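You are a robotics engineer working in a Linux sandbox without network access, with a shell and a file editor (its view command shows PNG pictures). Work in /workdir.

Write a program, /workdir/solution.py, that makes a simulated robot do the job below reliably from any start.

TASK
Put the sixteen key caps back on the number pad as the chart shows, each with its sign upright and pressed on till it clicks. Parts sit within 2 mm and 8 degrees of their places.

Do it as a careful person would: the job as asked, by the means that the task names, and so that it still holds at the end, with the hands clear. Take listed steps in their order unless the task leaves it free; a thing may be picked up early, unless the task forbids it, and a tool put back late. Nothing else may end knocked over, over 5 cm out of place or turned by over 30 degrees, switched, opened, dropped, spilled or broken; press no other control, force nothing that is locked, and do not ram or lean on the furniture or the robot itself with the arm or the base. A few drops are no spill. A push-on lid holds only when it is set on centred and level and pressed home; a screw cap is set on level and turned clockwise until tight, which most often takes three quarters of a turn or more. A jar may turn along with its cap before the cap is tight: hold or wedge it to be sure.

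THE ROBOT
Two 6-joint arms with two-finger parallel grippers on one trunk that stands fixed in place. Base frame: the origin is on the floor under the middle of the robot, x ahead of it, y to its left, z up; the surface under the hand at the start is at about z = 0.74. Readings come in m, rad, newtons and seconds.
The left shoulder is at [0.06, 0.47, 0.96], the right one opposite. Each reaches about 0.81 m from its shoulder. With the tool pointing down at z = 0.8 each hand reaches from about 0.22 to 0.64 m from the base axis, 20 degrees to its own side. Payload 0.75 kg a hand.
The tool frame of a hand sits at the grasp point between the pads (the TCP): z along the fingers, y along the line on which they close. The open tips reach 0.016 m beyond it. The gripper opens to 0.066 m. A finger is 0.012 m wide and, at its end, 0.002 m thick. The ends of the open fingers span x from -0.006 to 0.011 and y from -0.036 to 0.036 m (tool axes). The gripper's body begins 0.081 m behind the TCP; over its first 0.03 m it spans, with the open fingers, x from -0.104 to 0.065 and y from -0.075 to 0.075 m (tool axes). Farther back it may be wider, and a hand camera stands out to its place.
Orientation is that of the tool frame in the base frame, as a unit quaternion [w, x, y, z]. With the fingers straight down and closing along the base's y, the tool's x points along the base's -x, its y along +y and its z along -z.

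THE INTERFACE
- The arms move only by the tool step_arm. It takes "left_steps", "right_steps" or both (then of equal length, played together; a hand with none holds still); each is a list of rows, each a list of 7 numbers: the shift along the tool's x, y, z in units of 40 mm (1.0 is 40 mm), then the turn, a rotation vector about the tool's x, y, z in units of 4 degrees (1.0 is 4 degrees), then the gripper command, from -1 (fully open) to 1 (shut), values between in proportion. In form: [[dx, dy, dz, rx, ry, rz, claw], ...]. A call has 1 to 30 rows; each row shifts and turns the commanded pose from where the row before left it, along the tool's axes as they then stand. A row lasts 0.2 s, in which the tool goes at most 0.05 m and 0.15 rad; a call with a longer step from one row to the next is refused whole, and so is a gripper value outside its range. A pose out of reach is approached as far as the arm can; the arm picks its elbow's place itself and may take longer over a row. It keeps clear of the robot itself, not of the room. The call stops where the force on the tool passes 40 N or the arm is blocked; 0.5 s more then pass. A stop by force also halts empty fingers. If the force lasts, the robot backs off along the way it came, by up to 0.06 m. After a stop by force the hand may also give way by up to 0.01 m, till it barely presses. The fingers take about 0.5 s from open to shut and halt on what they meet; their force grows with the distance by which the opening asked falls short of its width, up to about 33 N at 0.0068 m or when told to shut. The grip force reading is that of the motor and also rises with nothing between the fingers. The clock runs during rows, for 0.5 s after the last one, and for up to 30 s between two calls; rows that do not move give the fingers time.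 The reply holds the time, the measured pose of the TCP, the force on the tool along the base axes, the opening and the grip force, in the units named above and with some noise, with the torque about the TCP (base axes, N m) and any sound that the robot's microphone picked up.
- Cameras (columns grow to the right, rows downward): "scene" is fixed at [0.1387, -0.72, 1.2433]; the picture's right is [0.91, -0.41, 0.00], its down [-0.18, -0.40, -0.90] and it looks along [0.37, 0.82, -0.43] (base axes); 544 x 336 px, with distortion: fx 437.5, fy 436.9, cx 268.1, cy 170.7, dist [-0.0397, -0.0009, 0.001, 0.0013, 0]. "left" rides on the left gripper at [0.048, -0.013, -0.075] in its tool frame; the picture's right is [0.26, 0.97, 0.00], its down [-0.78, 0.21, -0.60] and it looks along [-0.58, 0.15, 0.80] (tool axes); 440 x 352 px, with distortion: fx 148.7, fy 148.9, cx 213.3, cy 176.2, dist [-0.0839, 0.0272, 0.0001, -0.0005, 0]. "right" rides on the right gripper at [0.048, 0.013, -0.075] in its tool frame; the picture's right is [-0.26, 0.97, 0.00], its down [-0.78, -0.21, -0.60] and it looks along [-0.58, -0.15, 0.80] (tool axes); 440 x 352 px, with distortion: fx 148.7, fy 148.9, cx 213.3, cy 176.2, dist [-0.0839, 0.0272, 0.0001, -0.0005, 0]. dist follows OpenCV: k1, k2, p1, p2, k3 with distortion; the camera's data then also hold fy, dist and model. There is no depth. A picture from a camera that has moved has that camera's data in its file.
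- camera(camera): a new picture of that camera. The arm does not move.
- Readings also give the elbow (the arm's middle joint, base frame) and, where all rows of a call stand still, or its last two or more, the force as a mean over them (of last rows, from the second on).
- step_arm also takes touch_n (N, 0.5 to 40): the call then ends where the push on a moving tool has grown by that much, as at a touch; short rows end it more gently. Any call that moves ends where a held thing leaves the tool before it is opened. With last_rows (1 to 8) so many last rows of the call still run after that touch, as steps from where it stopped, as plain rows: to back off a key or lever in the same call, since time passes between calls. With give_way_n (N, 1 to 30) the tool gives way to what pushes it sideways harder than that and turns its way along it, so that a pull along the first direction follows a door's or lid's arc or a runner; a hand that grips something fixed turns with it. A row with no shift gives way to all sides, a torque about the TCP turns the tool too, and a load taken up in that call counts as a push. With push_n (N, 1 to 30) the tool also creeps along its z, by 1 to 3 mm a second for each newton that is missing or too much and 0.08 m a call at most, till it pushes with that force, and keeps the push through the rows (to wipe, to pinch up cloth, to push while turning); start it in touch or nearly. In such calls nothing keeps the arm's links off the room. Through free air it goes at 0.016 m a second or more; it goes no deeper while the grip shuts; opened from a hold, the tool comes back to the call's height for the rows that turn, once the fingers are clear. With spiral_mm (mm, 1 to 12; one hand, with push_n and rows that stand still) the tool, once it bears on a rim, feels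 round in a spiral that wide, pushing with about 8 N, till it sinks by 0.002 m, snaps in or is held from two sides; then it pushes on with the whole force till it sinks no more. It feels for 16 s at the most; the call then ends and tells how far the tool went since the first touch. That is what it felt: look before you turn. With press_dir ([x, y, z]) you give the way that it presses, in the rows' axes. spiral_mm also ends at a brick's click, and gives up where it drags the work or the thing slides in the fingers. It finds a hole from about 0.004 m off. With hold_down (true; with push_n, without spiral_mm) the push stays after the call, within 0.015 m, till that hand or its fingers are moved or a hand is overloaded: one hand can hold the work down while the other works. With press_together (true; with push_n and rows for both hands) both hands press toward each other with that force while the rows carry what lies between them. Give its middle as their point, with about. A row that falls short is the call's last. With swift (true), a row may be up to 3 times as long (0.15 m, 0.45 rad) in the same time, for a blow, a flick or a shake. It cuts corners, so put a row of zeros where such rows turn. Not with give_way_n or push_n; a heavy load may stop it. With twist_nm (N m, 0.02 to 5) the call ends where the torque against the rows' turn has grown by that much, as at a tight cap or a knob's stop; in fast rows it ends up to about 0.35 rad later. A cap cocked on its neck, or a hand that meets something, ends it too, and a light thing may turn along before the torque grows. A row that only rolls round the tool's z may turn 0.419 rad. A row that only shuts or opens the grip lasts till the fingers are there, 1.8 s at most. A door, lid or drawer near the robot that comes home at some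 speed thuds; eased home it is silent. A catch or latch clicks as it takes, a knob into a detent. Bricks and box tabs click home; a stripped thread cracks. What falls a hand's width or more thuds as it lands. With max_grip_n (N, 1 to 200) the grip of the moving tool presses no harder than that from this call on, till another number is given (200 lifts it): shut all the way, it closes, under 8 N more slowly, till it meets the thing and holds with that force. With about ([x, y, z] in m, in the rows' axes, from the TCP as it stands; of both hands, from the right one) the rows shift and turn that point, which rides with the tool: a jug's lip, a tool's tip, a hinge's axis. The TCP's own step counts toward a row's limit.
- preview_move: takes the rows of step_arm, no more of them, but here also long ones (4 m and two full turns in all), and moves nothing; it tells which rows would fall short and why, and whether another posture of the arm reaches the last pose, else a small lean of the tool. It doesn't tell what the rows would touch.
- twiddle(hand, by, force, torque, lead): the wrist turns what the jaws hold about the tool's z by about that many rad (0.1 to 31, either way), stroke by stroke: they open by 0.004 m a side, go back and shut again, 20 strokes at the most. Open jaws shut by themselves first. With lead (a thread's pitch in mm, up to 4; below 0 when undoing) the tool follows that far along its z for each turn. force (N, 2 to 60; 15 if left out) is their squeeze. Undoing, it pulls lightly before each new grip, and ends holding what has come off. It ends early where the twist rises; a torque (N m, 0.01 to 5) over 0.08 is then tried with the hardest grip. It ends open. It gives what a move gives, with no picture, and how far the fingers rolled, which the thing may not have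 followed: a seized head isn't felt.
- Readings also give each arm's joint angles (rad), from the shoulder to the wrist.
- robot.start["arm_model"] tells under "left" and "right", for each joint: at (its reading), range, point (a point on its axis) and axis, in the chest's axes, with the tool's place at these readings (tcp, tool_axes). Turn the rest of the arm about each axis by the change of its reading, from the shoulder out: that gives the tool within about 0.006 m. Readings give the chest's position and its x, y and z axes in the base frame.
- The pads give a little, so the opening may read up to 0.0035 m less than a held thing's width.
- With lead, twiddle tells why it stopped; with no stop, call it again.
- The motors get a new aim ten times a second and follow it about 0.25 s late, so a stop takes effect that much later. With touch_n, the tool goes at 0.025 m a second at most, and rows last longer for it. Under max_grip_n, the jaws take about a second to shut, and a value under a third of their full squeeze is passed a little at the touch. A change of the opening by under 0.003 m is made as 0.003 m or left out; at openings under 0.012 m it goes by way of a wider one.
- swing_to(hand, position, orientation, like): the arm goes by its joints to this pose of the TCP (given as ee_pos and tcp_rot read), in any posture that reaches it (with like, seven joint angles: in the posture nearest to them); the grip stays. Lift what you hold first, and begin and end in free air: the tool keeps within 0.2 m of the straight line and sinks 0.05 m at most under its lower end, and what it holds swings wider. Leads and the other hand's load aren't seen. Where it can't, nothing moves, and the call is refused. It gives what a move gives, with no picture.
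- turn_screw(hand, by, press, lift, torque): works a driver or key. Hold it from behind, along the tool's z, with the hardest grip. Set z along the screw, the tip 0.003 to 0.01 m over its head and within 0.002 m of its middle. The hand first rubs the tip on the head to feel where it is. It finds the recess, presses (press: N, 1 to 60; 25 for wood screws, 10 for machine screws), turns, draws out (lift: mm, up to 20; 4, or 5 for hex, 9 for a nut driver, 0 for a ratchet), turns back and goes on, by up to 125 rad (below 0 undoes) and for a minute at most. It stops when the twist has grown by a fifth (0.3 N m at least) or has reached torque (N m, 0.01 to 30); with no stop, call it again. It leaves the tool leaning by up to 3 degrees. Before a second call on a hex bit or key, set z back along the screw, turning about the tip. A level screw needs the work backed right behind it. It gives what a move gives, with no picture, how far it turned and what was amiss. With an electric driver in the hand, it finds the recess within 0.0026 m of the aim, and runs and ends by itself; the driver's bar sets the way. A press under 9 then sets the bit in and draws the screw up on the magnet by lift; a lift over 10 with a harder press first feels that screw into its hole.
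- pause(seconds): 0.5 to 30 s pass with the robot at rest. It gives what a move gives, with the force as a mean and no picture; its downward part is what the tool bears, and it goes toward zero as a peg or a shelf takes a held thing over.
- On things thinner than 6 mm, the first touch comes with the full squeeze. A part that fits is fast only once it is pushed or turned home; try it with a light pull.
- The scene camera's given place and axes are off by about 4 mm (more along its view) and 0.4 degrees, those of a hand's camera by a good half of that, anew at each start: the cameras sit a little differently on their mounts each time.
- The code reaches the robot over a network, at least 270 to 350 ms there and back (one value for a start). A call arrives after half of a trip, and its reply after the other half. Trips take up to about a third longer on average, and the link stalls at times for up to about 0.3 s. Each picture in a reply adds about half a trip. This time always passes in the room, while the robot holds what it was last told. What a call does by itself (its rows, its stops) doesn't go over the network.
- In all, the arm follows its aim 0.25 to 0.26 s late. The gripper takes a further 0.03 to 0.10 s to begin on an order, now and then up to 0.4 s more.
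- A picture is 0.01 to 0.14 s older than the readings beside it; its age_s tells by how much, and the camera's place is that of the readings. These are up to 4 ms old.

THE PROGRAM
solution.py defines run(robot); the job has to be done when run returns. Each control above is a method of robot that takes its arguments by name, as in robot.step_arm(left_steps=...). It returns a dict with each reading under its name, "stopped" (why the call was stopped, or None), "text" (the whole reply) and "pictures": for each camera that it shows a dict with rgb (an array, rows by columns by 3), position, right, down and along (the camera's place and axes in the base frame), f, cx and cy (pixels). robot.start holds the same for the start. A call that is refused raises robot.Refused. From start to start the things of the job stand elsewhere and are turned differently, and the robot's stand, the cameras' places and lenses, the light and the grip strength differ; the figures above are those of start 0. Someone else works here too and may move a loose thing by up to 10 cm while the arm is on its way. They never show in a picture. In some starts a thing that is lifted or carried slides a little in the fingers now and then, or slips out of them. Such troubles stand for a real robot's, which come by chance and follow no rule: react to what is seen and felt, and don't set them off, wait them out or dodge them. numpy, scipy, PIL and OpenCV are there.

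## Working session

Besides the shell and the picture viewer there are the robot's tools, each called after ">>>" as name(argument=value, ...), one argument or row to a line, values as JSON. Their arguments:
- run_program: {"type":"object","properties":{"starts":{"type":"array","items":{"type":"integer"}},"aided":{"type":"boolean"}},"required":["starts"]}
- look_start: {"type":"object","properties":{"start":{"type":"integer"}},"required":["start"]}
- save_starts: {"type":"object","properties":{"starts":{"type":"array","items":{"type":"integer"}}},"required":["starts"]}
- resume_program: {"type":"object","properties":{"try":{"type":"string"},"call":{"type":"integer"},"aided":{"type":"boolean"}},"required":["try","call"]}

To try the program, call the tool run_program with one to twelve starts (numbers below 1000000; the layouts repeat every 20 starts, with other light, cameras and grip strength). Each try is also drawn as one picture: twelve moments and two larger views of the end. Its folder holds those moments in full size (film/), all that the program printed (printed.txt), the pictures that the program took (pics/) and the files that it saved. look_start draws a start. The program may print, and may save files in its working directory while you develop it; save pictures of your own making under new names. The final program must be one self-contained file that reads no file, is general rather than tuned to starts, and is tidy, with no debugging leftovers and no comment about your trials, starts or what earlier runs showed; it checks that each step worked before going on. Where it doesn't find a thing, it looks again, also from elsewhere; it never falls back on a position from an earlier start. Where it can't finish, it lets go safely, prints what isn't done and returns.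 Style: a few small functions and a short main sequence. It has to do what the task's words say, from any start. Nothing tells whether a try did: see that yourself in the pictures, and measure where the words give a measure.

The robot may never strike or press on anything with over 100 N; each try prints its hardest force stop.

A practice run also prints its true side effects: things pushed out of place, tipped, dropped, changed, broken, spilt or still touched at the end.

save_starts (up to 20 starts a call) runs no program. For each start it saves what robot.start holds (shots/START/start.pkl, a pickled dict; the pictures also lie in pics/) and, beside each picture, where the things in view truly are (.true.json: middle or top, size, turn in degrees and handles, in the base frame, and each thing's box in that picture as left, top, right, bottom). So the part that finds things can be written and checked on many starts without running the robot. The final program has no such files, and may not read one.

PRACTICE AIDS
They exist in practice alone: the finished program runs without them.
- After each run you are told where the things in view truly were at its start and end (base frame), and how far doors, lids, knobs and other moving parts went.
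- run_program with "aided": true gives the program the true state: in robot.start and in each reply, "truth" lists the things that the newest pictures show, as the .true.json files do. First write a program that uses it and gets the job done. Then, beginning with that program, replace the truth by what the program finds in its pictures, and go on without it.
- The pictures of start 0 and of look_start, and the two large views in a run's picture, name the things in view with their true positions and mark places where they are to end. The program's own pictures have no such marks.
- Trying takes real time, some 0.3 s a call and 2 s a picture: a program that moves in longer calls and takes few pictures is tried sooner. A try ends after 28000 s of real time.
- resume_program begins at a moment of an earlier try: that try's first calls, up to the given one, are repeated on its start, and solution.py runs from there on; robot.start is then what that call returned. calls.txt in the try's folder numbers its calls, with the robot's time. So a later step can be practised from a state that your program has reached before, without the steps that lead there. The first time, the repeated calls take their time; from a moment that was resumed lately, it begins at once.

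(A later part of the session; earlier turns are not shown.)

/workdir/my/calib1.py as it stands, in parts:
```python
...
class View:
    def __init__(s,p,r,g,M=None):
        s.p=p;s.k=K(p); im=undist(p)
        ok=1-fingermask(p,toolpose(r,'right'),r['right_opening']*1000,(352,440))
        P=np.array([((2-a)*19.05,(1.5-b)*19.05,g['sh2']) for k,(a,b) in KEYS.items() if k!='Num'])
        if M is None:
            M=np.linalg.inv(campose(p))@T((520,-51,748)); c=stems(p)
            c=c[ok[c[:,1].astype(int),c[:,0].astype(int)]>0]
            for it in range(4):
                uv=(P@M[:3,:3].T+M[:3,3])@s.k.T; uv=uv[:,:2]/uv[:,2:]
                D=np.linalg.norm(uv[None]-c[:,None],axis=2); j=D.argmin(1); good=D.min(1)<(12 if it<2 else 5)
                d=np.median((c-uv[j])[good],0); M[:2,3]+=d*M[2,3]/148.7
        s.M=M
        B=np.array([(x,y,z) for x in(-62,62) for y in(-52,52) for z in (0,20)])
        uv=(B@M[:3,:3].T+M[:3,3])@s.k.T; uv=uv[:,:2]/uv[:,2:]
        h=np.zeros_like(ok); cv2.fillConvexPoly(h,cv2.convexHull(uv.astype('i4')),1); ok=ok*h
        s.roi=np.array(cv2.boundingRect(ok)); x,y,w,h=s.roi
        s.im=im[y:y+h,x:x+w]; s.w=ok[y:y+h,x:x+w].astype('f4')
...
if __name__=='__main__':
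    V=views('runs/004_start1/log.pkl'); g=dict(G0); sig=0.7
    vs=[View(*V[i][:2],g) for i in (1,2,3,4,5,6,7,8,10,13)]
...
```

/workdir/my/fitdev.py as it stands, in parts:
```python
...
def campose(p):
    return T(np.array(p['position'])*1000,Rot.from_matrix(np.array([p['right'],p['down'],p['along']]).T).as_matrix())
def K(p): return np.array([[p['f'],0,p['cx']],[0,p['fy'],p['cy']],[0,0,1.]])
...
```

View /workdir/my/a.png

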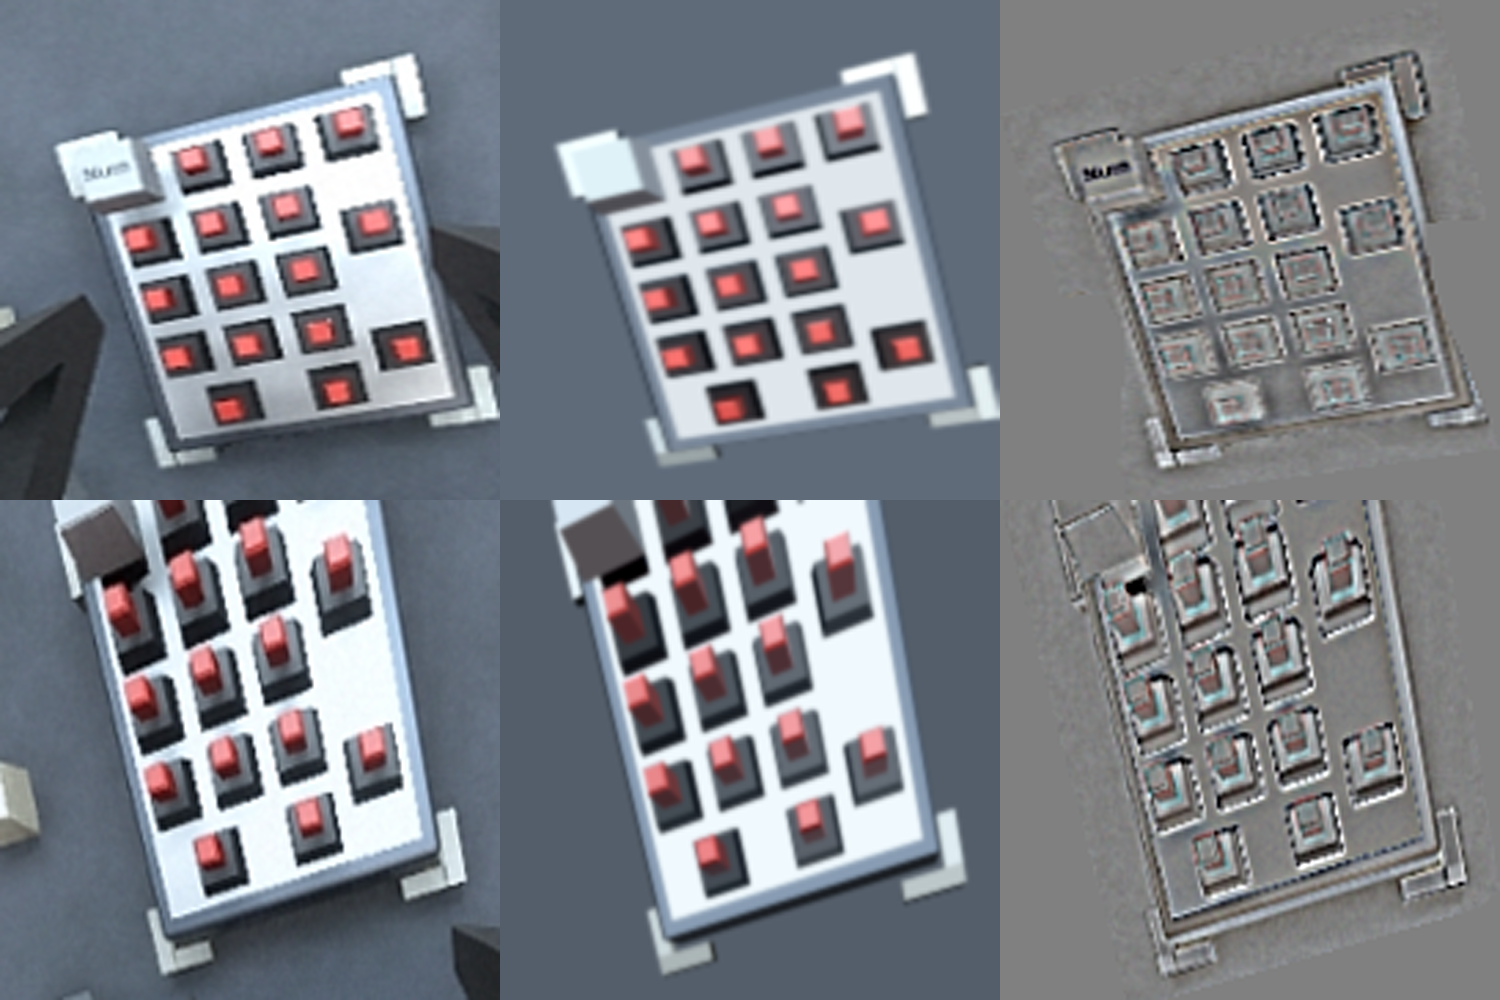

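```bash
cd /workdir; cat > my/vis.py <<'E'
import cv2
import numpy as np
from scipy.spatial.transform import Rotation

PITCH = 19.05
CHART = {'Num': (0, 0), '/': (0, 1), '*': (0, 2), '-': (0, 3), '7': (1, 0), '8': (1, 1), '9': (1, 2),
         '+': (1.5, 3), '4': (2, 0), '5': (2, 1), '6': (2, 2), '1': (3, 0), '2': (3, 1), '3': (3, 2),
         'Enter': (3.5, 3), '0': (4, 0.5), 'Del': (4, 2)}
SPAN = {'+': (PITCH, 0), 'Enter': (PITCH, 0), '0': (0, PITCH)}
G = dict(pl=95.25, pw=76.4, pz=10.4, h0=13.8, h1=11.8, hh=15., s0=5.9, s1=5.5, sh=21.5, nb=18., nt=14.3, nz=17., nh=10.,
         bx=59.1, by=49.6, bl=18., bw=5., bh=2.5, cl=103.3, cw=84.4)
BRIGHT, DARK, RED, TOP, PLAIN = range(5)
FACES = np.array([(4, 5, 6, 7), (0, 1, 5, 4), (1, 2, 6, 5), (2, 3, 7, 6), (3, 0, 4, 7), (3, 2, 1, 0)])
BESIDE = np.array([(1, 2, 3, 4), (5, 2, 0, 4), (5, 3, 0, 1), (5, 4, 0, 2), (5, 1, 0, 3), (3, 2, 1, 4)])
FINGER = [np.array(part, float) for part in (
    [(5.5, 0, 16.5), (-5.5, 0, 16.5), (5.5, 3, 16.5), (-5.5, 3, 16.5), (20, 0, -35), (20, 22, -35), (-30, 0, -40), (-30, 28, -40)],
    [(24, 0, -45), (24, 26, -45), (20, 0, -35), (20, 22, -35), (25, 0, -60), (25, 40, -60), (-30, 40, -60), (-30, 0, -60)])]
inv = np.linalg.inv


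def frame(at=(0, 0, 0), turn=(0, 0, 0)):
    pose = np.eye(4)
    pose[:3, :3] = turn if np.ndim(turn) == 2 else Rotation.from_rotvec(turn).as_matrix()
    pose[:3, 3] = at
    return pose


def twist(pose):
    return np.r_[pose[:3, 3], Rotation.from_matrix(pose[:3, :3]).as_rotvec()]


def moved(pose, points):
    return np.asarray(points, float) @ pose[:3, :3].T + pose[:3, 3]


def place_of(key):
    row, column = CHART[key]
    return np.array([(2 - row) * PITCH, (1.5 - column) * PITCH])


def block(at, low, high, foot, top=None):
    square = np.array([(1, 1), (-1, 1), (-1, -1), (1, -1)]) / 2
    return np.vstack([np.c_[square * size + at, [z] * 4] for size, z in ((foot, low), (foot if top is None else top, high))])


def cap_block(key, g=G):
    span = np.array(SPAN.get(key, (0, 0)))
    return block((0, 0), -g['nh'], 0, span + g['nb'], span + g['nt'])


def pad_blocks(mounted, g=G):
    parts = [(block((0, 0), 0, g['pz'] - .1, (g['cl'], g['cw'])), PLAIN), (block((0, 0), g['pz'] - .1, g['pz'], (g['pl'], g['pw'])), BRIGHT)]
    for side in ((1, 1), (-1, 1), (-1, -1), (1, -1)):
        for size in ((g['bw'], g['bl']), (g['bl'], g['bw'])):
            parts.append((block(((g['bx'], g['by']) - np.array(size) / 2) * side, 0, g['bh'], size), BRIGHT))
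    for key in CHART:
        at = place_of(key)
        if key in mounted:
            parts.append((cap_block(key, g) + (*at, g['nz'] + g['nh']), TOP))
        else:
            parts += [(block(at, g['pz'], g['hh'], g['h0'], g['h1']), DARK), (block(at, g['hh'], g['sh'], g['s0'], g['s1']), RED)]
    return parts


class View:
    def __init__(self, picture):
        self.rgb = picture['rgb'].astype(np.float32)
        self.lens = np.array([[picture['f'], 0, picture['cx']], [0, picture['fy'], picture['cy']], [0, 0, 1]])
        self.dist = np.array(picture['dist'], float)
        axes = Rotation.from_matrix(np.array([picture[k] for k in ('right', 'down', 'along')]).T)
        self.read = frame(np.array(picture['position']) * 1000, axes.as_matrix())
        r, g, b = cv2.split(self.rgb)
        self.layers = {BRIGHT: g, DARK: -g, RED: r - g, TOP: g}
        self.hidden = np.zeros(r.shape, np.uint8)

    def pixels(self, points):
        x, y = np.moveaxis(points[..., :2] / np.maximum(points[..., 2:], 5), -1, 0)
        k1, k2, p1, p2, _ = self.dist
        r2 = np.minimum(x * x + y * y, 9)
        gain = 1 + k1 * r2 + k2 * r2 * r2
        bent = np.stack([x * gain + 2 * p1 * x * y + p2 * (r2 + 2 * x * x), y * gain + 2 * p2 * x * y + p1 * (r2 + 2 * y * y)], -1)
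        return bent * self.lens.diagonal()[:2] + self.lens[:2, 2]

    def rays(self, pixels):
        flat = cv2.undistortPointsIter(np.array(pixels, float).reshape(-1, 1, 2), self.lens, self.dist, None, None, (3, 30, 1e-6))[:, 0]
        return np.c_[flat, np.ones(len(flat))]

    def paint(self, canvas, points, value, rim):
        hull = cv2.convexHull(np.round(self.pixels(points)).astype(np.int32))
        cv2.fillConvexPoly(canvas, hull, value)
        cv2.polylines(canvas, [hull], True, value, rim)

    def hide_fingers(self, tool, opening):
        for side in (1, -1):
            for part in FINGER:
                self.paint(self.hidden, moved(tool, (part + (0, opening / 2, 0)) * (1, side, 1)), 255, 5)


def sample(layer, pixels):
    pixels = pixels.astype(np.float32)
    return cv2.remap(layer, pixels[..., 0], pixels[..., 1], cv2.INTER_CUBIC, borderMode=cv2.BORDER_REPLICATE)


def edge_index(view, parts, pose):
    corners = moved(pose, [c for c, _ in parts])
    quads = corners[:, FACES]
    facing = (np.cross(quads[:, :, 1] - quads[:, :, 0], quads[:, :, 2] - quads[:, :, 1]) * quads[:, :, 0]).sum(-1) < 0
    order = sorted(range(len(parts)), key=lambda i: (parts[i][0][4, 2], -np.linalg.norm(corners[i].mean(0))))
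    cover = np.zeros_like(view.hidden)
    found = []
    for rank, i in enumerate(order):
        view.paint(cover, corners[i], rank, 3)
        kind = parts[i][1]
        for face in np.nonzero(facing[i])[0]:
            for side in range(4):
                if kind != PLAIN and (face == 0 if kind == TOP else not facing[i, BESIDE[face, side]]):
                    a, b = FACES[face, side], FACES[face, (side + 1) % 4]
                    length = np.linalg.norm(corners[i, a] - corners[i, b])
                    found += [(i, a, b, t / length, kind, rank) for t in np.linspace(1.5, length - 1.5, int(length / 2))]
    found = np.array(found).reshape(-1, 6)
    points, _ = edge_points(corners, found)
    u, v = np.round(view.pixels(points)).astype(int).T
    cover = np.maximum(cover, view.hidden)
    inside = (u > 3) & (v > 3) & (u < cover.shape[1] - 4) & (v < cover.shape[0] - 4)
    return found[inside][cover[v[inside], u[inside]] <= found[inside, 5]]


def edge_points(corners, found):
    i, a, b = found[:, :3].astype(int).T
    along = corners[i, b] - corners[i, a]
    return corners[i, a] + found[:, 3:4] * along, along / np.linalg.norm(along, axis=1, keepdims=True)


def inward(view, points, along):
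    at = view.pixels(points)
    way = view.pixels(points + 0.1 * along) - at
    return at, way[:, ::-1] * (1, -1) / np.linalg.norm(way, axis=1, keepdims=True)


def slopes(view, kinds, at, normal, offsets):
    where = at[:, None] + offsets
    out = np.zeros(where.shape[:2])
    for kind in np.unique(kinds):
        own = kinds == kind
        half = 0.6 * normal[own, None]
        out[own] = sample(view.layers[kind], where[own] + half) - sample(view.layers[kind], where[own] - half)
    return out


def nearest_edges(view, kinds, at, normal, reach):
    steps = np.arange(-reach - 0.5, reach + 0.51, 0.25)
    slope = slopes(view, kinds, at, normal, steps[:, None] * normal[:, None])
    peak = (slope[:, 1:-1] >= slope[:, 2:]) & (slope[:, 1:-1] > slope[:, :-2])
    merit = peak * slope[:, 1:-1] * np.exp(-0.5 * (steps[1:-1] / reach) ** 2)
    best = merit.argmax(1) + 1
    before, top, after = (slope[np.arange(len(at)), best + k] for k in (-1, 0, 1))
    offset = steps[best] + 0.125 * (after - before) / np.maximum(2 * top - before - after, 1e-3)
    return np.clip(offset, -reach - 1, reach + 1), np.clip(merit.max(1) / 30 - 0.15, 0, 1)


def track(view, parts, guess, spread, search=0):
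    """Fit a body's pose (in the camera's frame) to the picture's edges; spread is how far the guess may be off."""
    corners = np.array([c for c, _ in parts])
    pose = guess.copy()
    found = edge_index(view, parts, pose)
    if len(found) < 8:
        return guess, 0.0
    if search:
        points, along = edge_points(moved(pose, corners), found)
        grid = np.mgrid[-search:search + 1, -search:search + 1].reshape(2, -1).T
        merit = np.tanh(slopes(view, found[:, 4], *inward(view, points, along), grid) / 50).sum(0)
        pose[:2, 3] += grid[merit.argmax()] * np.median(points[:, 2]) / view.lens[0, 0]
    bloom = 0.0
    for reach in (3, 2, 1.5, 1.2):
        found = edge_index(view, parts, pose)
        if len(found) < 8:
            return guess, 0.0
        points, along = edge_points(corners, found)
        at, normal = inward(view, moved(pose, points), along @ pose[:3, :3].T)
        offset, trust = nearest_edges(view, found[:, 4], at, normal, reach)
        nudges = [frame(d[:3], d[3:]) for d in np.eye(6) * 1e-3]
        J = np.array([((view.pixels(moved(pose @ d, points)) - at) * normal).sum(1) * 1e3 for d in nudges] + [np.ones(len(at))]).T
        stiff = 1 / np.r_[spread, 0.3] ** 2
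        drift = np.r_[twist(inv(guess) @ pose), 0]
        step = np.r_[np.zeros(6), bloom]
        for _ in range(6):
            weight = trust / (1 + ((offset - J @ step) / (0.3 * reach)) ** 2) / 0.6 ** 2
            step = np.linalg.solve(J.T * weight @ J + np.diag(stiff), J.T @ (weight * offset) - stiff * drift)
        pose, bloom = pose @ frame(step[:3], step[3:6]), step[6]
    track.last = (found, at, normal, offset - J @ step, trust, bloom)
    return pose, float(np.mean((abs(offset - J @ step) < 0.7) & (trust > 0.1)))
E
cat > my/dev.py <<'E'
import sys,pickle,time; sys.path.insert(0,'/workdir/my')
import numpy as np, cv2
from scipy.spatial.transform import Rotation
np.set_printoptions(precision=2,suppress=True,linewidth=170)
def toolpose(r,h):
    w,x,y,z=r[h+'_tcp_rot']; M=np.eye(4); M[:3,:3]=Rotation.from_quat([x,y,z,w]).as_matrix(); M[:3,3]=np.array(r[h+'_ee_pos'])*1000; return M
def oldviews(path):
    L=pickle.load(open(path,'rb')); V=[]
    for t,r in L[1:]:
        if t[0]=='pic': V.append((r['pictures']['right'],last,t))
        else: last=r
    return V
def deg(x): return np.r_[x[:3],np.degrees(x[3:])]
def drawfit(view,last,f=5,size=None,centre=None):
    found,at,normal,res,trust,bloom=last
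    c=at.mean(0) if centre is None else np.array(centre); size=size or 160
    x0,y0=np.clip((c-size/2).astype(int),0,[440-size,352-size])
    im=cv2.resize(view.rgb[y0:y0+size,x0:x0+size],None,fx=f,fy=f,interpolation=cv2.INTER_CUBIC).clip(0,255).astype('u1')
    for a,n,r,t in zip(at,normal,res,trust):
        p=(a-(x0,y0)+.5)*f-.5; q=p+n*r*f
        cv2.line(im,tuple(np.round(p).astype(int)),tuple(np.round(q).astype(int)),(255,255,0))
        cv2.circle(im,tuple(np.round(p).astype(int)),1,(0,255,0) if t>.1 and abs(r)<.7 else (255,0,255),-1)
    return im
def sheet(ims,cols,path='/workdir/my/a.png'):
    ims=list(ims)
    while len(ims)%cols: ims.append(np.zeros_like(ims[0]))
    cv2.imwrite(path,np.vstack([np.hstack(ims[i:i+cols]) for i in range(0,len(ims),cols)])[...,::-1].clip(0,255).astype('u1'))
E
cat > my/calib2.py <<'E'
from dev import *
from vis import *
import vis
V=oldviews('runs/004_start1/log.pkl')
vs=[]
PADW=frame((522,-52,746),(-.02,.005,0))
sp=(10,10,5,.05,.05,.05)
for i in list(range(15))+[16]:
    p,r,t=V[i]; v=View(p); v.hide_fingers(inv(v.read)@toolpose(r,'right'),r['right_opening']*1000)
    t0=time.time(); v.M,q=track(v,pad_blocks({'Num'}),inv(v.read)@PADW,sp,8); vs.append(v)
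    print(i,deg(twist(v.read@v.M)),round(q,2),len(track.last[0]),round(time.time()-t0,2))
g=dict(G); names=['pl','pw','h0','h1','hh','s0','s1','sh','nt','nz','bx','by','bl','bw','bh']
for it in range(10):
    n=len(names); H=np.zeros((6*len(vs)+n,)*2); b=np.zeros(len(H))
    for i,v in enumerate(vs):
        parts=pad_blocks({'Num'},g); f=edge_index(v,parts,v.M)
        P=lambda g,M: edge_points(moved(M,[c for c,_ in pad_blocks({'Num'},g)]),f)
        at,nr=inward(v,*P(g,v.M)); off,tr=nearest_edges(v,f[:,4],at,nr,2 if it<5 else 1.2)
        D=lambda g,M:((v.pixels(P(g,M)[0])-at)*nr).sum(1)*1e3
        J=np.array([D(g,v.M@frame(d[:3],d[3:])) for d in np.eye(6)*1e-3]+[D({**g,k:g[k]+1e-3},v.M) for k in names]).T
        w=tr/(1+(off/.5)**2); ix=np.r_[6*i:6*i+6,len(H)-n:len(H)]
        H[np.ix_(ix,ix)]+=J.T*w@J; b[ix]+=J.T@(w*off)
    x=np.linalg.solve(H+np.eye(len(H))*.5,b)*1.3
    for i,v in enumerate(vs): v.M=v.M@frame(x[6*i:6*i+3],x[6*i+3:6*i+6])
    for k,d in zip(names,x[-n:]): g[k]+=d
print({k:round(float(x),2) for k,x in g.items()})
ims=[]
for i,v in enumerate(vs):
    M,q=track(v,pad_blocks({'Num'},g),inv(v.read)@PADW,sp,8)
    print(i,deg(twist(v.read@M)),round(q,2),round(track.last[5],2),np.std(track.last[3][abs(track.last[3])<.7]).round(2))
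    if i in(1,7): ims.append(drawfit(v,track.last))
sheet(ims,2)
E
time python3 my/calib2.py
```

```text
0 [521.53 -52.54 745.9   -1.19   0.48   0.21] 0.98 730 0.18
1 [522.09 -52.09 746.32  -1.25   0.42   0.18] 0.96 763 0.17
2 [521.49 -52.01 746.04  -1.19   0.51   0.21] 0.97 775 0.18
3 [522.53 -51.68 745.82  -1.14   0.41   0.19] 0.96 726 0.18
4 [522.54 -52.06 746.57  -1.04   0.38   0.17] 0.95 712 0.18
5 [522.38 -51.51 744.83  -0.87   0.49   0.23] 0.96 502 0.16
6 [523.1  -51.26 744.5   -1.     0.09   0.12] 0.94 669 0.18
7 [523.14 -51.47 746.02  -1.26   0.29   0.18] 0.95 647 0.18
8 [522.47 -51.6  747.04  -1.3    0.28   0.16] 0.94 581 0.17
9 [520.5  -51.01 746.18  -1.1    0.69   0.47] 0.95 730 0.18
10 [519.43 -50.69 746.03  -1.01   0.67   0.58] 0.96 781 0.17
11 [521.82 -51.54 745.72  -1.06   0.18   0.27] 0.93 748 0.16
12 [522.27 -51.7  746.41  -1.18   0.51   0.17] 0.95 737 0.17
13 [522.25 -51.32 744.08  -0.86   0.69   0.33] 0.92 327 0.13
14 [521.84 -51.15 744.13  -0.73   1.41   0.23] 0.88 130 0.12
16 [522.13 -52.47 746.09  -0.85   0.67   0.29] 0.96 760 0.18
{'pl': 95.46, 'pw': 76.52, 'pz': 10.4, 'h0': 14.1, 'h1': 11.3, 'hh': 14.85, 's0': 4.92, 's1': 5.97, 'sh': 21.0, 'nb': 18.0, 'nt': 14.56, 'nz': 16.98, 'nh': 10.0, 'bx': 58.97, 'by': 49.51, 'bl': 17.61, 'bw': 4.91, 'bh': 2.82, 'cl': 103.3, 'cw': 84.4}
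0 [521.55 -52.54 745.99  -1.2    0.49   0.22] 0.99 -0.01 0.2
1 [522.09 -52.08 746.43  -1.13   0.38   0.16] 0.98 0.03 0.2
2 [521.46 -51.99 746.09  -1.16   0.51   0.22] 0.99 -0.0 0.2
3 [522.54 -51.67 745.9   -1.17   0.45   0.18] 0.98 0.02 0.24
4 [522.51 -52.04 746.75  -1.01   0.5    0.16] 0.97 0.03 0.23
5 [522.4  -51.55 744.94  -1.08   0.46   0.22] 0.98 -0.01 0.2
6 [523.13 -51.27 744.62  -1.13   0.17   0.16] 0.96 -0.05 0.23
7 [523.24 -51.44 746.07  -1.11   0.21   0.18] 0.98 -0.03 0.23
8 [522.43 -51.55 747.25  -1.13   0.38   0.15] 0.97 0.02 0.24
9 [520.5  -50.99 746.22  -0.98   0.66   0.45] 0.98 -0.01 0.21
10 [519.42 -50.68 746.09  -0.91   0.78   0.59] 0.98 -0.03 0.2
11 [521.85 -51.53 745.91  -1.12   0.34   0.29] 0.98 -0.0 0.25
12 [522.29 -51.69 746.49  -1.15   0.54   0.15] 0.98 0.02 0.2
13 [522.25 -51.42 744.17  -0.91   0.73   0.38] 0.93 -0.03 0.21
14 [521.83 -51.43 744.18  -1.13   0.96   0.12] 0.93 0.06 0.26
15 [522.16 -52.47 746.13  -0.82   0.68   0.28] 0.98 0.02 0.21
real	0m20.415s
user	0m19.738s
sys	0m0.571s
```

View /workdir/my/a.png

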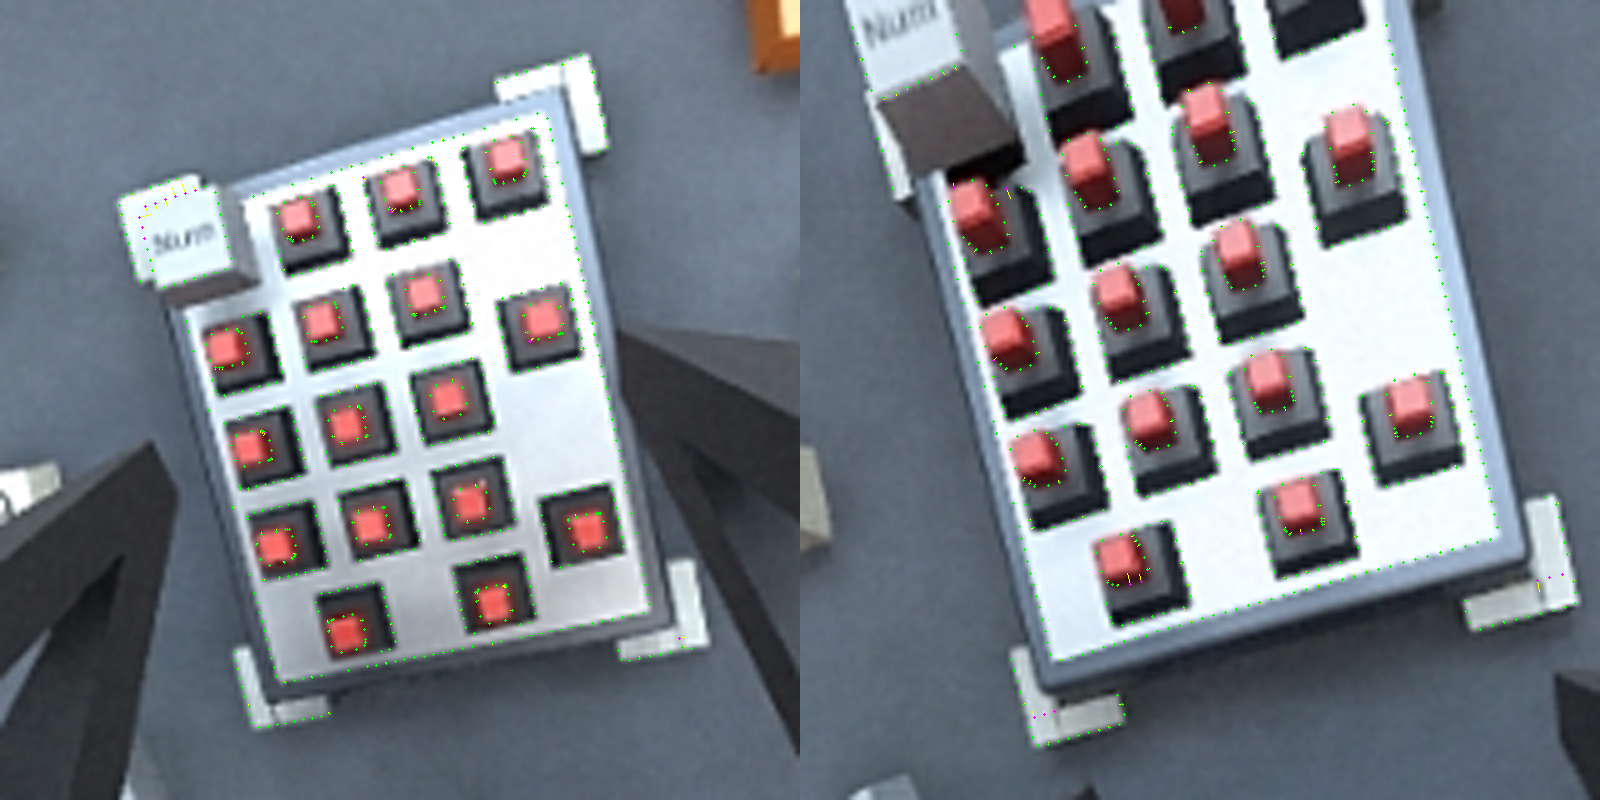

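```bash
cd /workdir; python3 - <<'E'
import re
s=open('my/vis.py').read()
a=s.index('G = dict'); b=s.index('BRIGHT, DARK')
s=s[:a]+"""G = dict(pl=95.4, pw=76.4, pz=10.4, h0=14.1, h1=11.3, hh=14.9, s0=5.0, s1=5.9, sh=21.0, nb=18., nt=14.5, nz=17., nh=10.,
         bx=59.0, by=49.5, bl=17.6, bw=5., bh=2.8, cl=103.3, cw=84.4)
"""+s[b:]
open('my/vis.py','w').write(s)
E
cat > my/t1.py <<'E'
from dev import *
from vis import *
import json
V=oldviews('runs/004_start1/log.pkl')
PADW=frame((522,-52,746),(-.02,.005,0))
sp=(10,10,5,.05,.05,.05)
out=[]
for i,(p,r,t) in enumerate(V):
    v=View(p); tool=inv(v.read)@toolpose(r,'right'); v.hide_fingers(tool,r['right_opening']*1000)
    v.M,q=track(v,pad_blocks({'Num'}),inv(v.read)@PADW,sp,8); out.append(v)
    if i>=16:
        tip=moved(tool,[0,0,16])
        print(i,deg(twist(v.read@v.M)),round(q,2),moved(inv(v.M),tip)-moved(inv(PADW)@v.read,tip),p['age_s'])
th=json.load(open('shots/1/pics/000_scene.true.json'))['things']
ims=[]
for i in (0,1,6,8):
  v=out[i]; print('view',i)
  for x in th:
    key={(18,18):'1',(18,37):'+',(37,18):'0'}[(round(x['size'][0]*1000),round(x['size'][1]*1000))]
    W=frame((x['centre'][0]*1000-520,x['centre'][1]*1000+50,10),(0,0,np.radians(x['yaw']+90)))
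    M,q=track(v,[(cap_block(key),TOP)],v.M@W,(3,3,.01,1e-4,1e-4,.1),3)
    if q>.5:
        d=deg(twist(inv(v.M)@M)-twist(W)); print('  ',W[:2,3],d[[0,1,5]],round(q,2),round(track.last[5],2),len(track.last[0]))
        if i in(1,6): ims.append(drawfit(v,track.last,5,50))
sheet(ims,6)
E
python3 my/t1.py
```

```text
16 [522.15 -52.47 746.15  -0.84   0.72   0.28] 0.98 [-0.61  0.83 -0.18] 0.086
17 [522.06 -52.31 746.11  -0.88   0.67   0.29] 0.99 [-0.45  0.59 -0.12] 0.113
18 [521.91 -52.3  746.13  -1.01   0.75   0.32] 0.99 [-0.39  0.42 -0.09] 0.104
19 [522.16 -52.14 746.32  -0.9    0.57   0.3 ] 0.98 [-0.43  0.36 -0.29] 0.099
20 [522.35 -52.27 746.09  -1.07   0.54   0.32] 0.98 [-0.58  0.37 -0.11] 0.113
21 [522.12 -52.29 746.12  -0.94   0.68   0.32] 0.98 [-0.48  0.51 -0.13] 0.116
22 [521.95 -52.46 746.24  -0.9    0.62   0.31] 0.99 [-0.3   0.69 -0.2 ] 0.093
23 [521.86 -52.18 746.46  -0.81   0.47   0.3 ] 0.99 [-0.04  0.48 -0.43] 0.101
24 [521.88 -52.31 746.48  -0.78   0.54   0.32] 0.99 [-0.09  0.64 -0.48] 0.085
25 [522.   -52.08 746.4   -0.8    0.56   0.34] 0.99 [-0.2   0.35 -0.41] 0.099
26 [521.98 -52.27 746.16  -1.09   0.63   0.32] 0.99 [-0.26  0.31 -0.14] 0.106
27 [521.84 -52.27 746.22  -0.92   0.57   0.32] 0.99 [-0.09  0.45 -0.18] 0.107
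28 [521.87 -52.34 746.24  -0.67   0.48   0.31] 0.99 [-0.02  0.77 -0.28] 0.101
29 [521.87 -52.28 746.4   -0.74   0.5    0.31] 0.99 [-0.04  0.67 -0.42] 0.103
30 [521.9  -52.23 746.33  -0.75   0.53   0.32] 0.99 [-0.11  0.62 -0.35] 0.107
31 [521.83 -52.5  746.25  -0.79   0.5    0.31] 0.99 [-0.01  0.87 -0.28] 0.092
32 [521.91 -52.55 746.45  -0.9    0.38   0.35] 1.0 [ 0.06  0.79 -0.48] 0.099
33 [521.7  -52.18 746.5   -0.84   0.42   0.33] 0.99 [ 0.22  0.47 -0.53] 0.107
34 [521.86 -52.46 746.31  -0.86   0.52   0.3 ] 0.98 [-0.06  0.74 -0.32] 0.104
35 [522.19 -52.41 746.36  -1.01   0.5    0.34] 0.98 [-0.4   0.59 -0.37] 0.105
36 [522.04 -52.47 746.28  -0.85   0.64   0.3 ] 0.98 [-0.32  0.75 -0.32] 0.092
37 [522.01 -52.61 746.05  -0.76   0.61   0.33] 0.99 [-0.42  1.09 -0.03] 0.103
38 [521.81 -52.51 746.33  -0.76   0.54   0.32] 0.98 [-0.04  0.89 -0.32] 0.113
39 [522.06 -52.42 746.24  -0.85   0.57   0.3 ] 0.99 [-0.35  0.82 -0.3 ] 0.103
40 [522.28 -51.96 746.18  -1.07   0.52   0.29] 0.97 [-0.52  0.06 -0.2 ] 0.106
41 [522.17 -52.38 746.24  -1.     0.52   0.3 ] 0.98 [-0.41  0.61 -0.29] 0.087
42 [522.18 -52.26 746.32  -0.95   0.6    0.27] 0.98 [-0.54  0.5  -0.34] 0.107
43 [522.05 -52.63 746.19  -0.95   0.59   0.25] 0.99 [-0.4   0.91 -0.24] 0.105
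44 [521.99 -52.56 746.37  -1.01   0.61   0.28] 0.98 [-0.31  0.78 -0.45] 0.098
45 [522.   -52.16 746.26  -0.89   0.54   0.3 ] 0.98 [-0.32  0.45 -0.23] 0.104
46 [522.39 -52.47 745.57  -0.94   0.73   0.27] 0.99 [-0.93  0.78  0.33] 0.085
47 [522.15 -52.64 746.21  -0.97   0.58   0.32] 0.99 [-0.49  0.85 -0.21] 0.092
48 [522.07 -52.67 746.25  -0.93   0.47   0.33] 1.0 [-0.28  0.93 -0.24] 0.088
49 [522.11 -52.64 746.37  -1.     0.63   0.34] 0.99 [-0.5   0.83 -0.37] 0.104
50 [522.13 -52.65 746.32  -1.18   0.54   0.27] 1.0 [-0.41  0.63 -0.31] 0.116
51 [522.06 -52.64 746.41  -0.86   0.68   0.42] 0.99 [-0.5   0.98 -0.41] 0.103
52 [522.02 -52.41 746.62  -0.57   0.84   0.41] 0.98 [-0.65  1.11 -0.64] 0.102
view 0
   [ 62. 143.] [-0.51 -2.27  0.43] 1.0 0.04 28
   [   0. -142.] [-0.1   1.86 -0.35] 0.96 0.08 28
   [  2. 193.] [ 0.19 -2.36  0.79] 1.0 -0.13 28
   [ 1. 92.] [ 0.9  -1.73  3.16] 1.0 -0.01 10
   [  67. -141.] [-1.56  1.75 -0.46] 1.0 -0.02 28
   [  -3. -197.] [-0.05  3.04 -1.36] 1.0 -0.07 28
   [  3. -92.] [ 0.35  1.25 -0.89] 0.95 -0.07 19
   [ -2. 146.] [ 0.3  -2.18  0.71] 1.0 -0.03 27
   [64. 93.] [-1.27 -1.48  0.59] 1.0 -0.17 28
   [ 66. -92.] [-0.82  1.07 -0.18] 1.0 0.13 46
view 1
   [ 62. 143.] [-1.03 -3.13  0.41] 1.0 0.03 28
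   [   0. -142.] [ 0.08  2.5  -0.59] 0.89 0.03 28
   [  2. 193.] [-0.17 -3.53 -0.15] 1.0 -0.2 28
   [ 1. 92.] [ 0.35 -2.1   0.74] 1.0 -0.17 15
   [  67. -141.] [-1.81  2.54 -0.58] 1.0 -0.1 28
   [  3. -92.] [ 0.14  1.66 -0.95] 0.75 -0.2 28
   [ -2. 146.] [-0.33 -3.23  1.33] 0.97 -0.2 37
   [64. 93.] [-1.76 -2.15  0.02] 1.0 -0.16 28
   [ 66. -92.] [-1.09  1.63 -0.24] 1.0 0.29 46
view 6
   [   0. -142.] [-1.31  0.92 -0.51] 0.96 0.32 28
   [-68.  88.] [ 0.41 -4.15  0.24] 0.96 0.03 28
   [-65. 142.] [ 0.43 -5.44 -0.39] 0.97 -0.09 34
   [ -66. -197.] [-0.04  2.34  0.31] 0.79 -0.1 28
   [ 1. 92.] [-1.85 -4.02  1.17] 1.0 -0.05 28
   [  -3. -197.] [-1.13  2.16 -0.7 ] 1.0 -0.07 15
   [ -63. -144.] [-0.06  0.92 -1.07] 0.9 -0.06 21
   [  3. -92.] [-1.97  0.05  0.24] 1.0 0.01 28
   [-67. -91.] [ 0.38 -0.09 -0.82] 1.0 -0.3 28
view 8
   [ 62. 143.] [-2.43 -2.1   0.15] 1.0 0.15 28
   [-68.  88.] [ 0.44 -0.91  0.17] 1.0 0.21 28
   [-65. 142.] [-0.13 -2.12 -0.48] 0.97 0.09 29
   [  2. 193.] [-1.22 -2.56  0.03] 1.0 -0.09 28
   [ 1. 92.] [-1.58 -0.89 -0.74] 1.0 0.01 28
   [-68. 195.] [ 0.28 -2.87  0.24] 1.0 -0.05 28
   [ -2. 146.] [-1.82 -2.06 -0.17] 1.0 0.03 46
   [64. 93.] [-3.1  -1.05  0.03] 1.0 -0.1 16
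```

View /workdir/my/a.png

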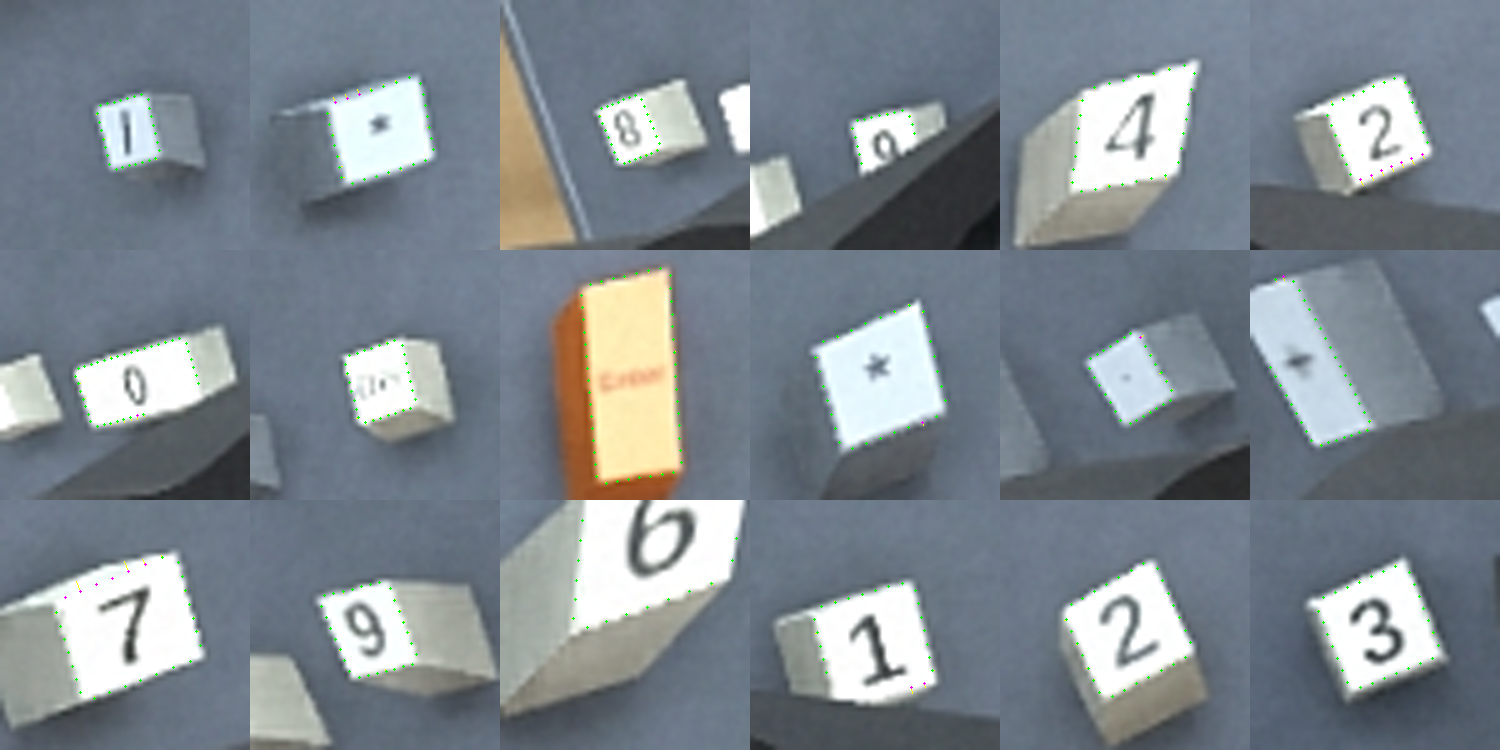

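```bash
cd /workdir; python3 - <<'E'
s=open('my/vis.py').read()
s=s.replace("pz=10.4, h0=14.1, h1=11.3, hh=14.9, s0=5.0, s1=5.9, sh=21.0, nb=18., nt=14.5, nz=17.","pz=12.5, h0=14.1, h1=11.3, hh=17.0, s0=5.0, s1=5.9, sh=23.1, nb=18., nt=14.5, nz=19.1").replace("bh=2.8","bh=4.9")
open('my/vis.py','w').write(s)
E
cat > my/t2.py <<'E'
from dev import *
from vis import *
ims=[]
for st,h in ((0,'right'),(1,'right'),(3,'left'),(5,'right'),(6,'left'),(9,'left')):
    s=pickle.load(open(f'shots/{st}/start.pkl','rb')); v=View(s['pictures'][h]); tool=inv(v.read)@toolpose(s,h)
    if st in(0,3): print(h,tool)
    for side in (1,-1):
        P=np.array([(5,0,16),(-5,0,16),(5,2,16),(-5,2,16),(0,0,0)])
        uv=v.pixels(moved(tool,(P+(0,33,0))*(1,side,1)))
        x0,y0=(uv[0]-(20 if side>0 else 40,15)).astype(int)
        im=cv2.resize(v.rgb[y0:y0+60,x0:x0+60],None,fx=6,fy=6,interpolation=cv2.INTER_CUBIC)
        im=(255*(im.clip(0,255)/255)**.6).astype('u1')
        for q in uv: cv2.circle(im,tuple(np.round((q-(x0,y0)+.5)*6-.5).astype(int)),2,(255,0,0),-1)
        ims.append(im)
sheet(ims,4)
E
python3 my/t2.py
```

```text
right [[-0.25  0.97 -0.   -0.62]
 [-0.78 -0.21 -0.6  -4.28]
 [-0.58 -0.15  0.8  89.78]
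 [ 0.    0.    0.    1.  ]]
left [[ 0.26  0.97 -0.   -0.28]
 [-0.78  0.21 -0.6  -5.39]
 [-0.58  0.15  0.8  90.04]
 [ 0.    0.    0.    1.  ]]
```

View /workdir/my/a.png

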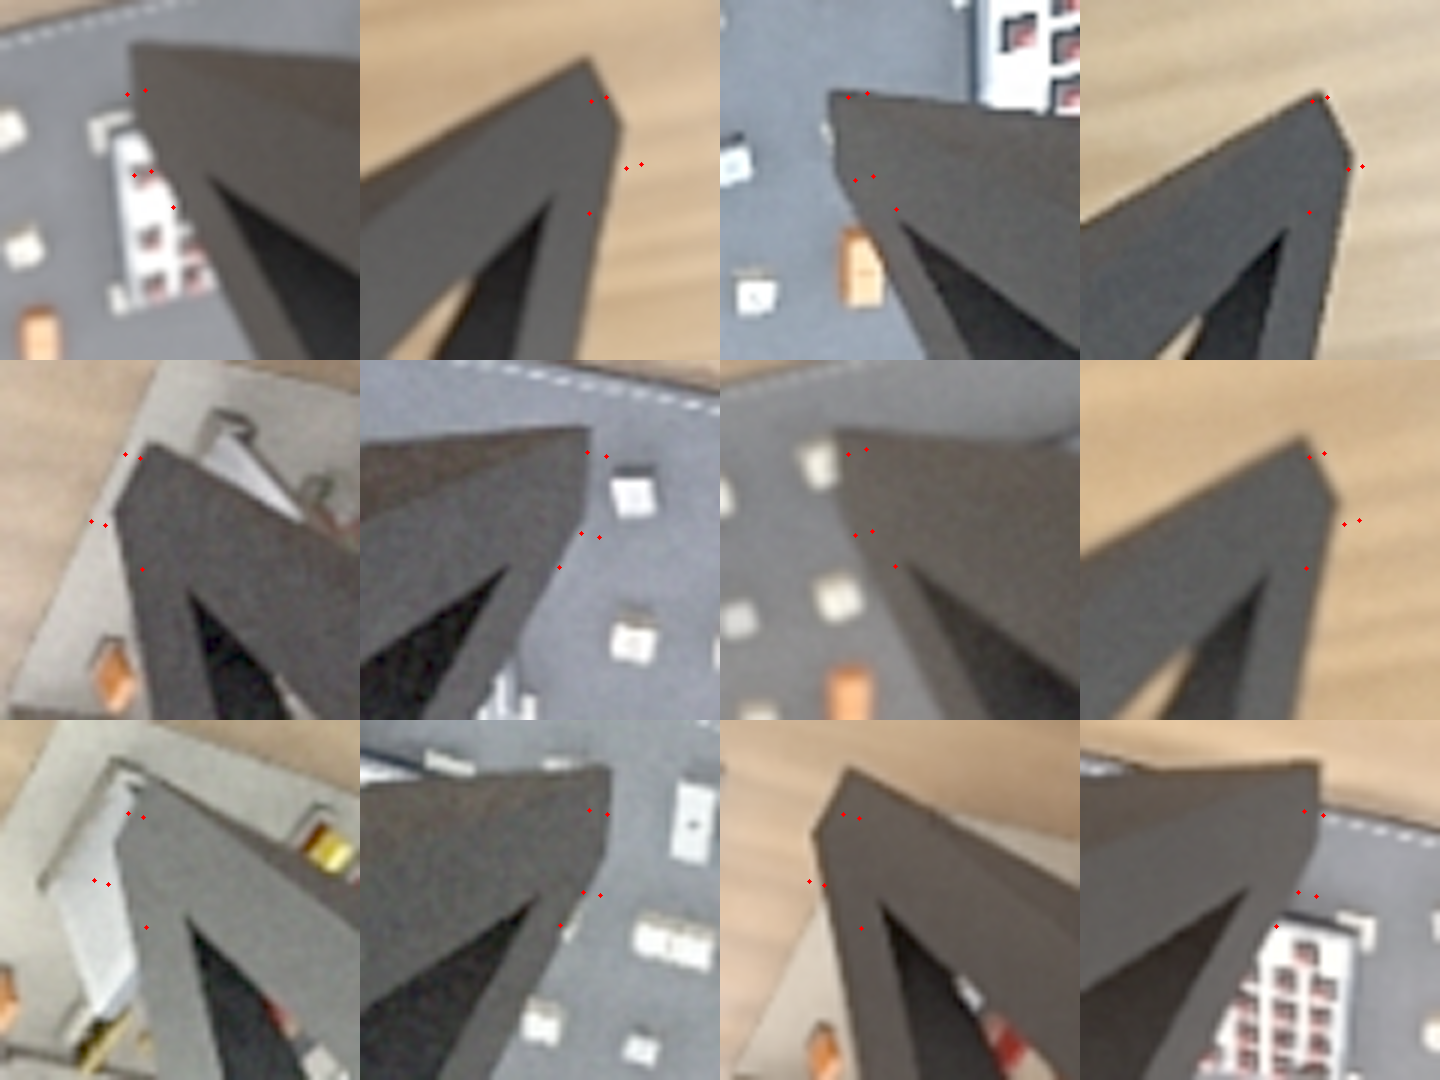

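```bash
cd /workdir; python3 - <<'E'
s=open('my/vis.py').read()
s=s.replace("for face in np.nonzero(facing[i])[0]:","for face in np.nonzero(facing[i, :5])[0]:")
open('my/vis.py','w').write(s)
E
cat > my/calib3.py <<'E'
from dev import *
from vis import *
def fingers(g,op):
    out=[]
    for side in (1,-1):
        a=block(((g['x0']+g['x1'])/2,side*(op/2+g['t']/2)),0,g['zt'],(g['x1']-g['x0'],g['t']))
        b=block(((g['b0']+g['b1'])/2,side*(op/2+g['bt']/2+g['by'])),-12,0,(g['b1']-g['b0'],g['bt']))
        out.append((np.vstack([b[:4],a[4:]]),DARK))
    return out
g=dict(x0=-2.5,x1=7.5,t=1.5,zt=16,b0=-14,b1=16,bt=10,by=0)
vs=[]
for st in range(20):
    s=pickle.load(open(f'shots/{st}/start.pkl','rb'))
    for h in('left','right'):
        v=View(s['pictures'][h]); v.tool=inv(v.read)@toolpose(s,h); v.op=s[h+'_opening']*1000; v.h=h; v.layers[DARK]=-v.rgb[...,0]-v.rgb[...,1]; v.M=v.tool; vs.append(v)
names=['x0','x1','t','zt','b0','b1','bt','by']
for it in range(12):
    n=len(names); H=np.zeros((6*len(vs)+n,)*2); b=np.zeros(len(H))
    for i,v in enumerate(vs):
        if it in(0,3,6): v.M,v.q=track(v,fingers(g,v.op),v.tool,(3,3,3,.004,.004,.004),8)
        parts=fingers(g,v.op); f=edge_index(v,parts,v.M)
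        P=lambda g,M: edge_points(moved(M,[c for c,_ in fingers(g,v.op)]),f)
        at,nr=inward(v,*P(g,v.M)); off,tr=nearest_edges(v,f[:,4],at,nr,4 if it<5 else 1.5)
        D=lambda g,M:((v.pixels(P(g,M)[0])-at)*nr).sum(1)*1e3
        J=np.array([D(g,v.M@frame(d[:3],d[3:])) for d in np.eye(6)*1e-3]+[D({**g,k:g[k]+1e-3},v.M) for k in names]).T
        w=tr/(1+(off/(2 if it<5 else .5))**2)/.36; ix=np.r_[6*i:6*i+6,len(H)-n:len(H)]
        H[np.ix_(ix,ix)]+=J.T*w@J; b[ix]+=J.T@(w*off)
        st=1/np.array((2.5,2.5,2.5,.004,.004,.004))**2
        H[ix[:6],ix[:6]]+=st; b[ix[:6]]-=st*twist(inv(v.tool)@v.M)
    x=np.linalg.solve(H+np.eye(len(H))*.05,b)
    for i,v in enumerate(vs): v.M=v.M@frame(x[6*i:6*i+3],x[6*i+3:6*i+6])
    for k,d in zip(names,x[-n:]): g[k]+=d
print({k:round(float(x),2) for k,x in g.items()})
ims=[];D=[]
for i,v in enumerate(vs):
    M,q=track(v,fingers(g,v.op),v.tool,(3,3,3,.004,.004,.004),8); D.append(np.r_[deg(twist(inv(v.tool)@M)),q,track.last[5]])
    if i<6: ims.append(drawfit(v,track.last,3,170))
D=np.array(D); print(D[:12]); print(D[::2].mean(0),D[1::2].mean(0),D.std(0))
sheet(ims,3)
E
python3 my/calib3.py
```

```text
{'x0': -1.06, 'x1': 8.78, 't': 1.86, 'zt': 15.91, 'b0': -10.72, 'b1': 14.59, 'bt': 10.55, 'by': 2.55}
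[[-0.15  1.81 -2.56  0.01 -0.05 -0.08  0.97 -0.  ]
 [ 1.76  0.49  0.21 -0.01  0.04  0.02  0.98  0.1 ]
 [ 0.22  2.4  -1.65  0.14  0.02 -0.21  0.92  0.16]
 [-3.83 -1.67  2.62  0.03 -0.03 -0.06  1.   -0.08]
 [-0.21 -0.74  0.42 -0.08  0.02  0.16  0.94  0.01]
 [-1.76 -1.12  2.16 -0.06 -0.06  0.08  1.   -0.06]
 [ 0.85 -0.66 -4.1  -0.09 -0.02  0.12  0.97  0.05]
 [ 0.81 -1.51  0.02  0.05  0.05 -0.08  0.95  0.04]
 [-0.93  0.08 -0.78 -0.11 -0.05  0.26  0.79 -0.11]
 [-1.58 -0.23  1.1  -0.01  0.04  0.01  0.95  0.02]
 [ 0.38 -2.13 -1.79  0.23  0.   -0.49  0.7   0.2 ]
 [-1.06 -1.53  1.12  0.06 -0.01 -0.16  0.94  0.08]]
[-0.45 -0.16 -0.26  0.02 -0.   -0.04  0.91 -0.  ] [ 0.63 -0.47 -0.26  0.01  0.01 -0.01  0.93  0.03] [2.16 1.59 1.74 0.09 0.03 0.19 0.08 0.08]
```

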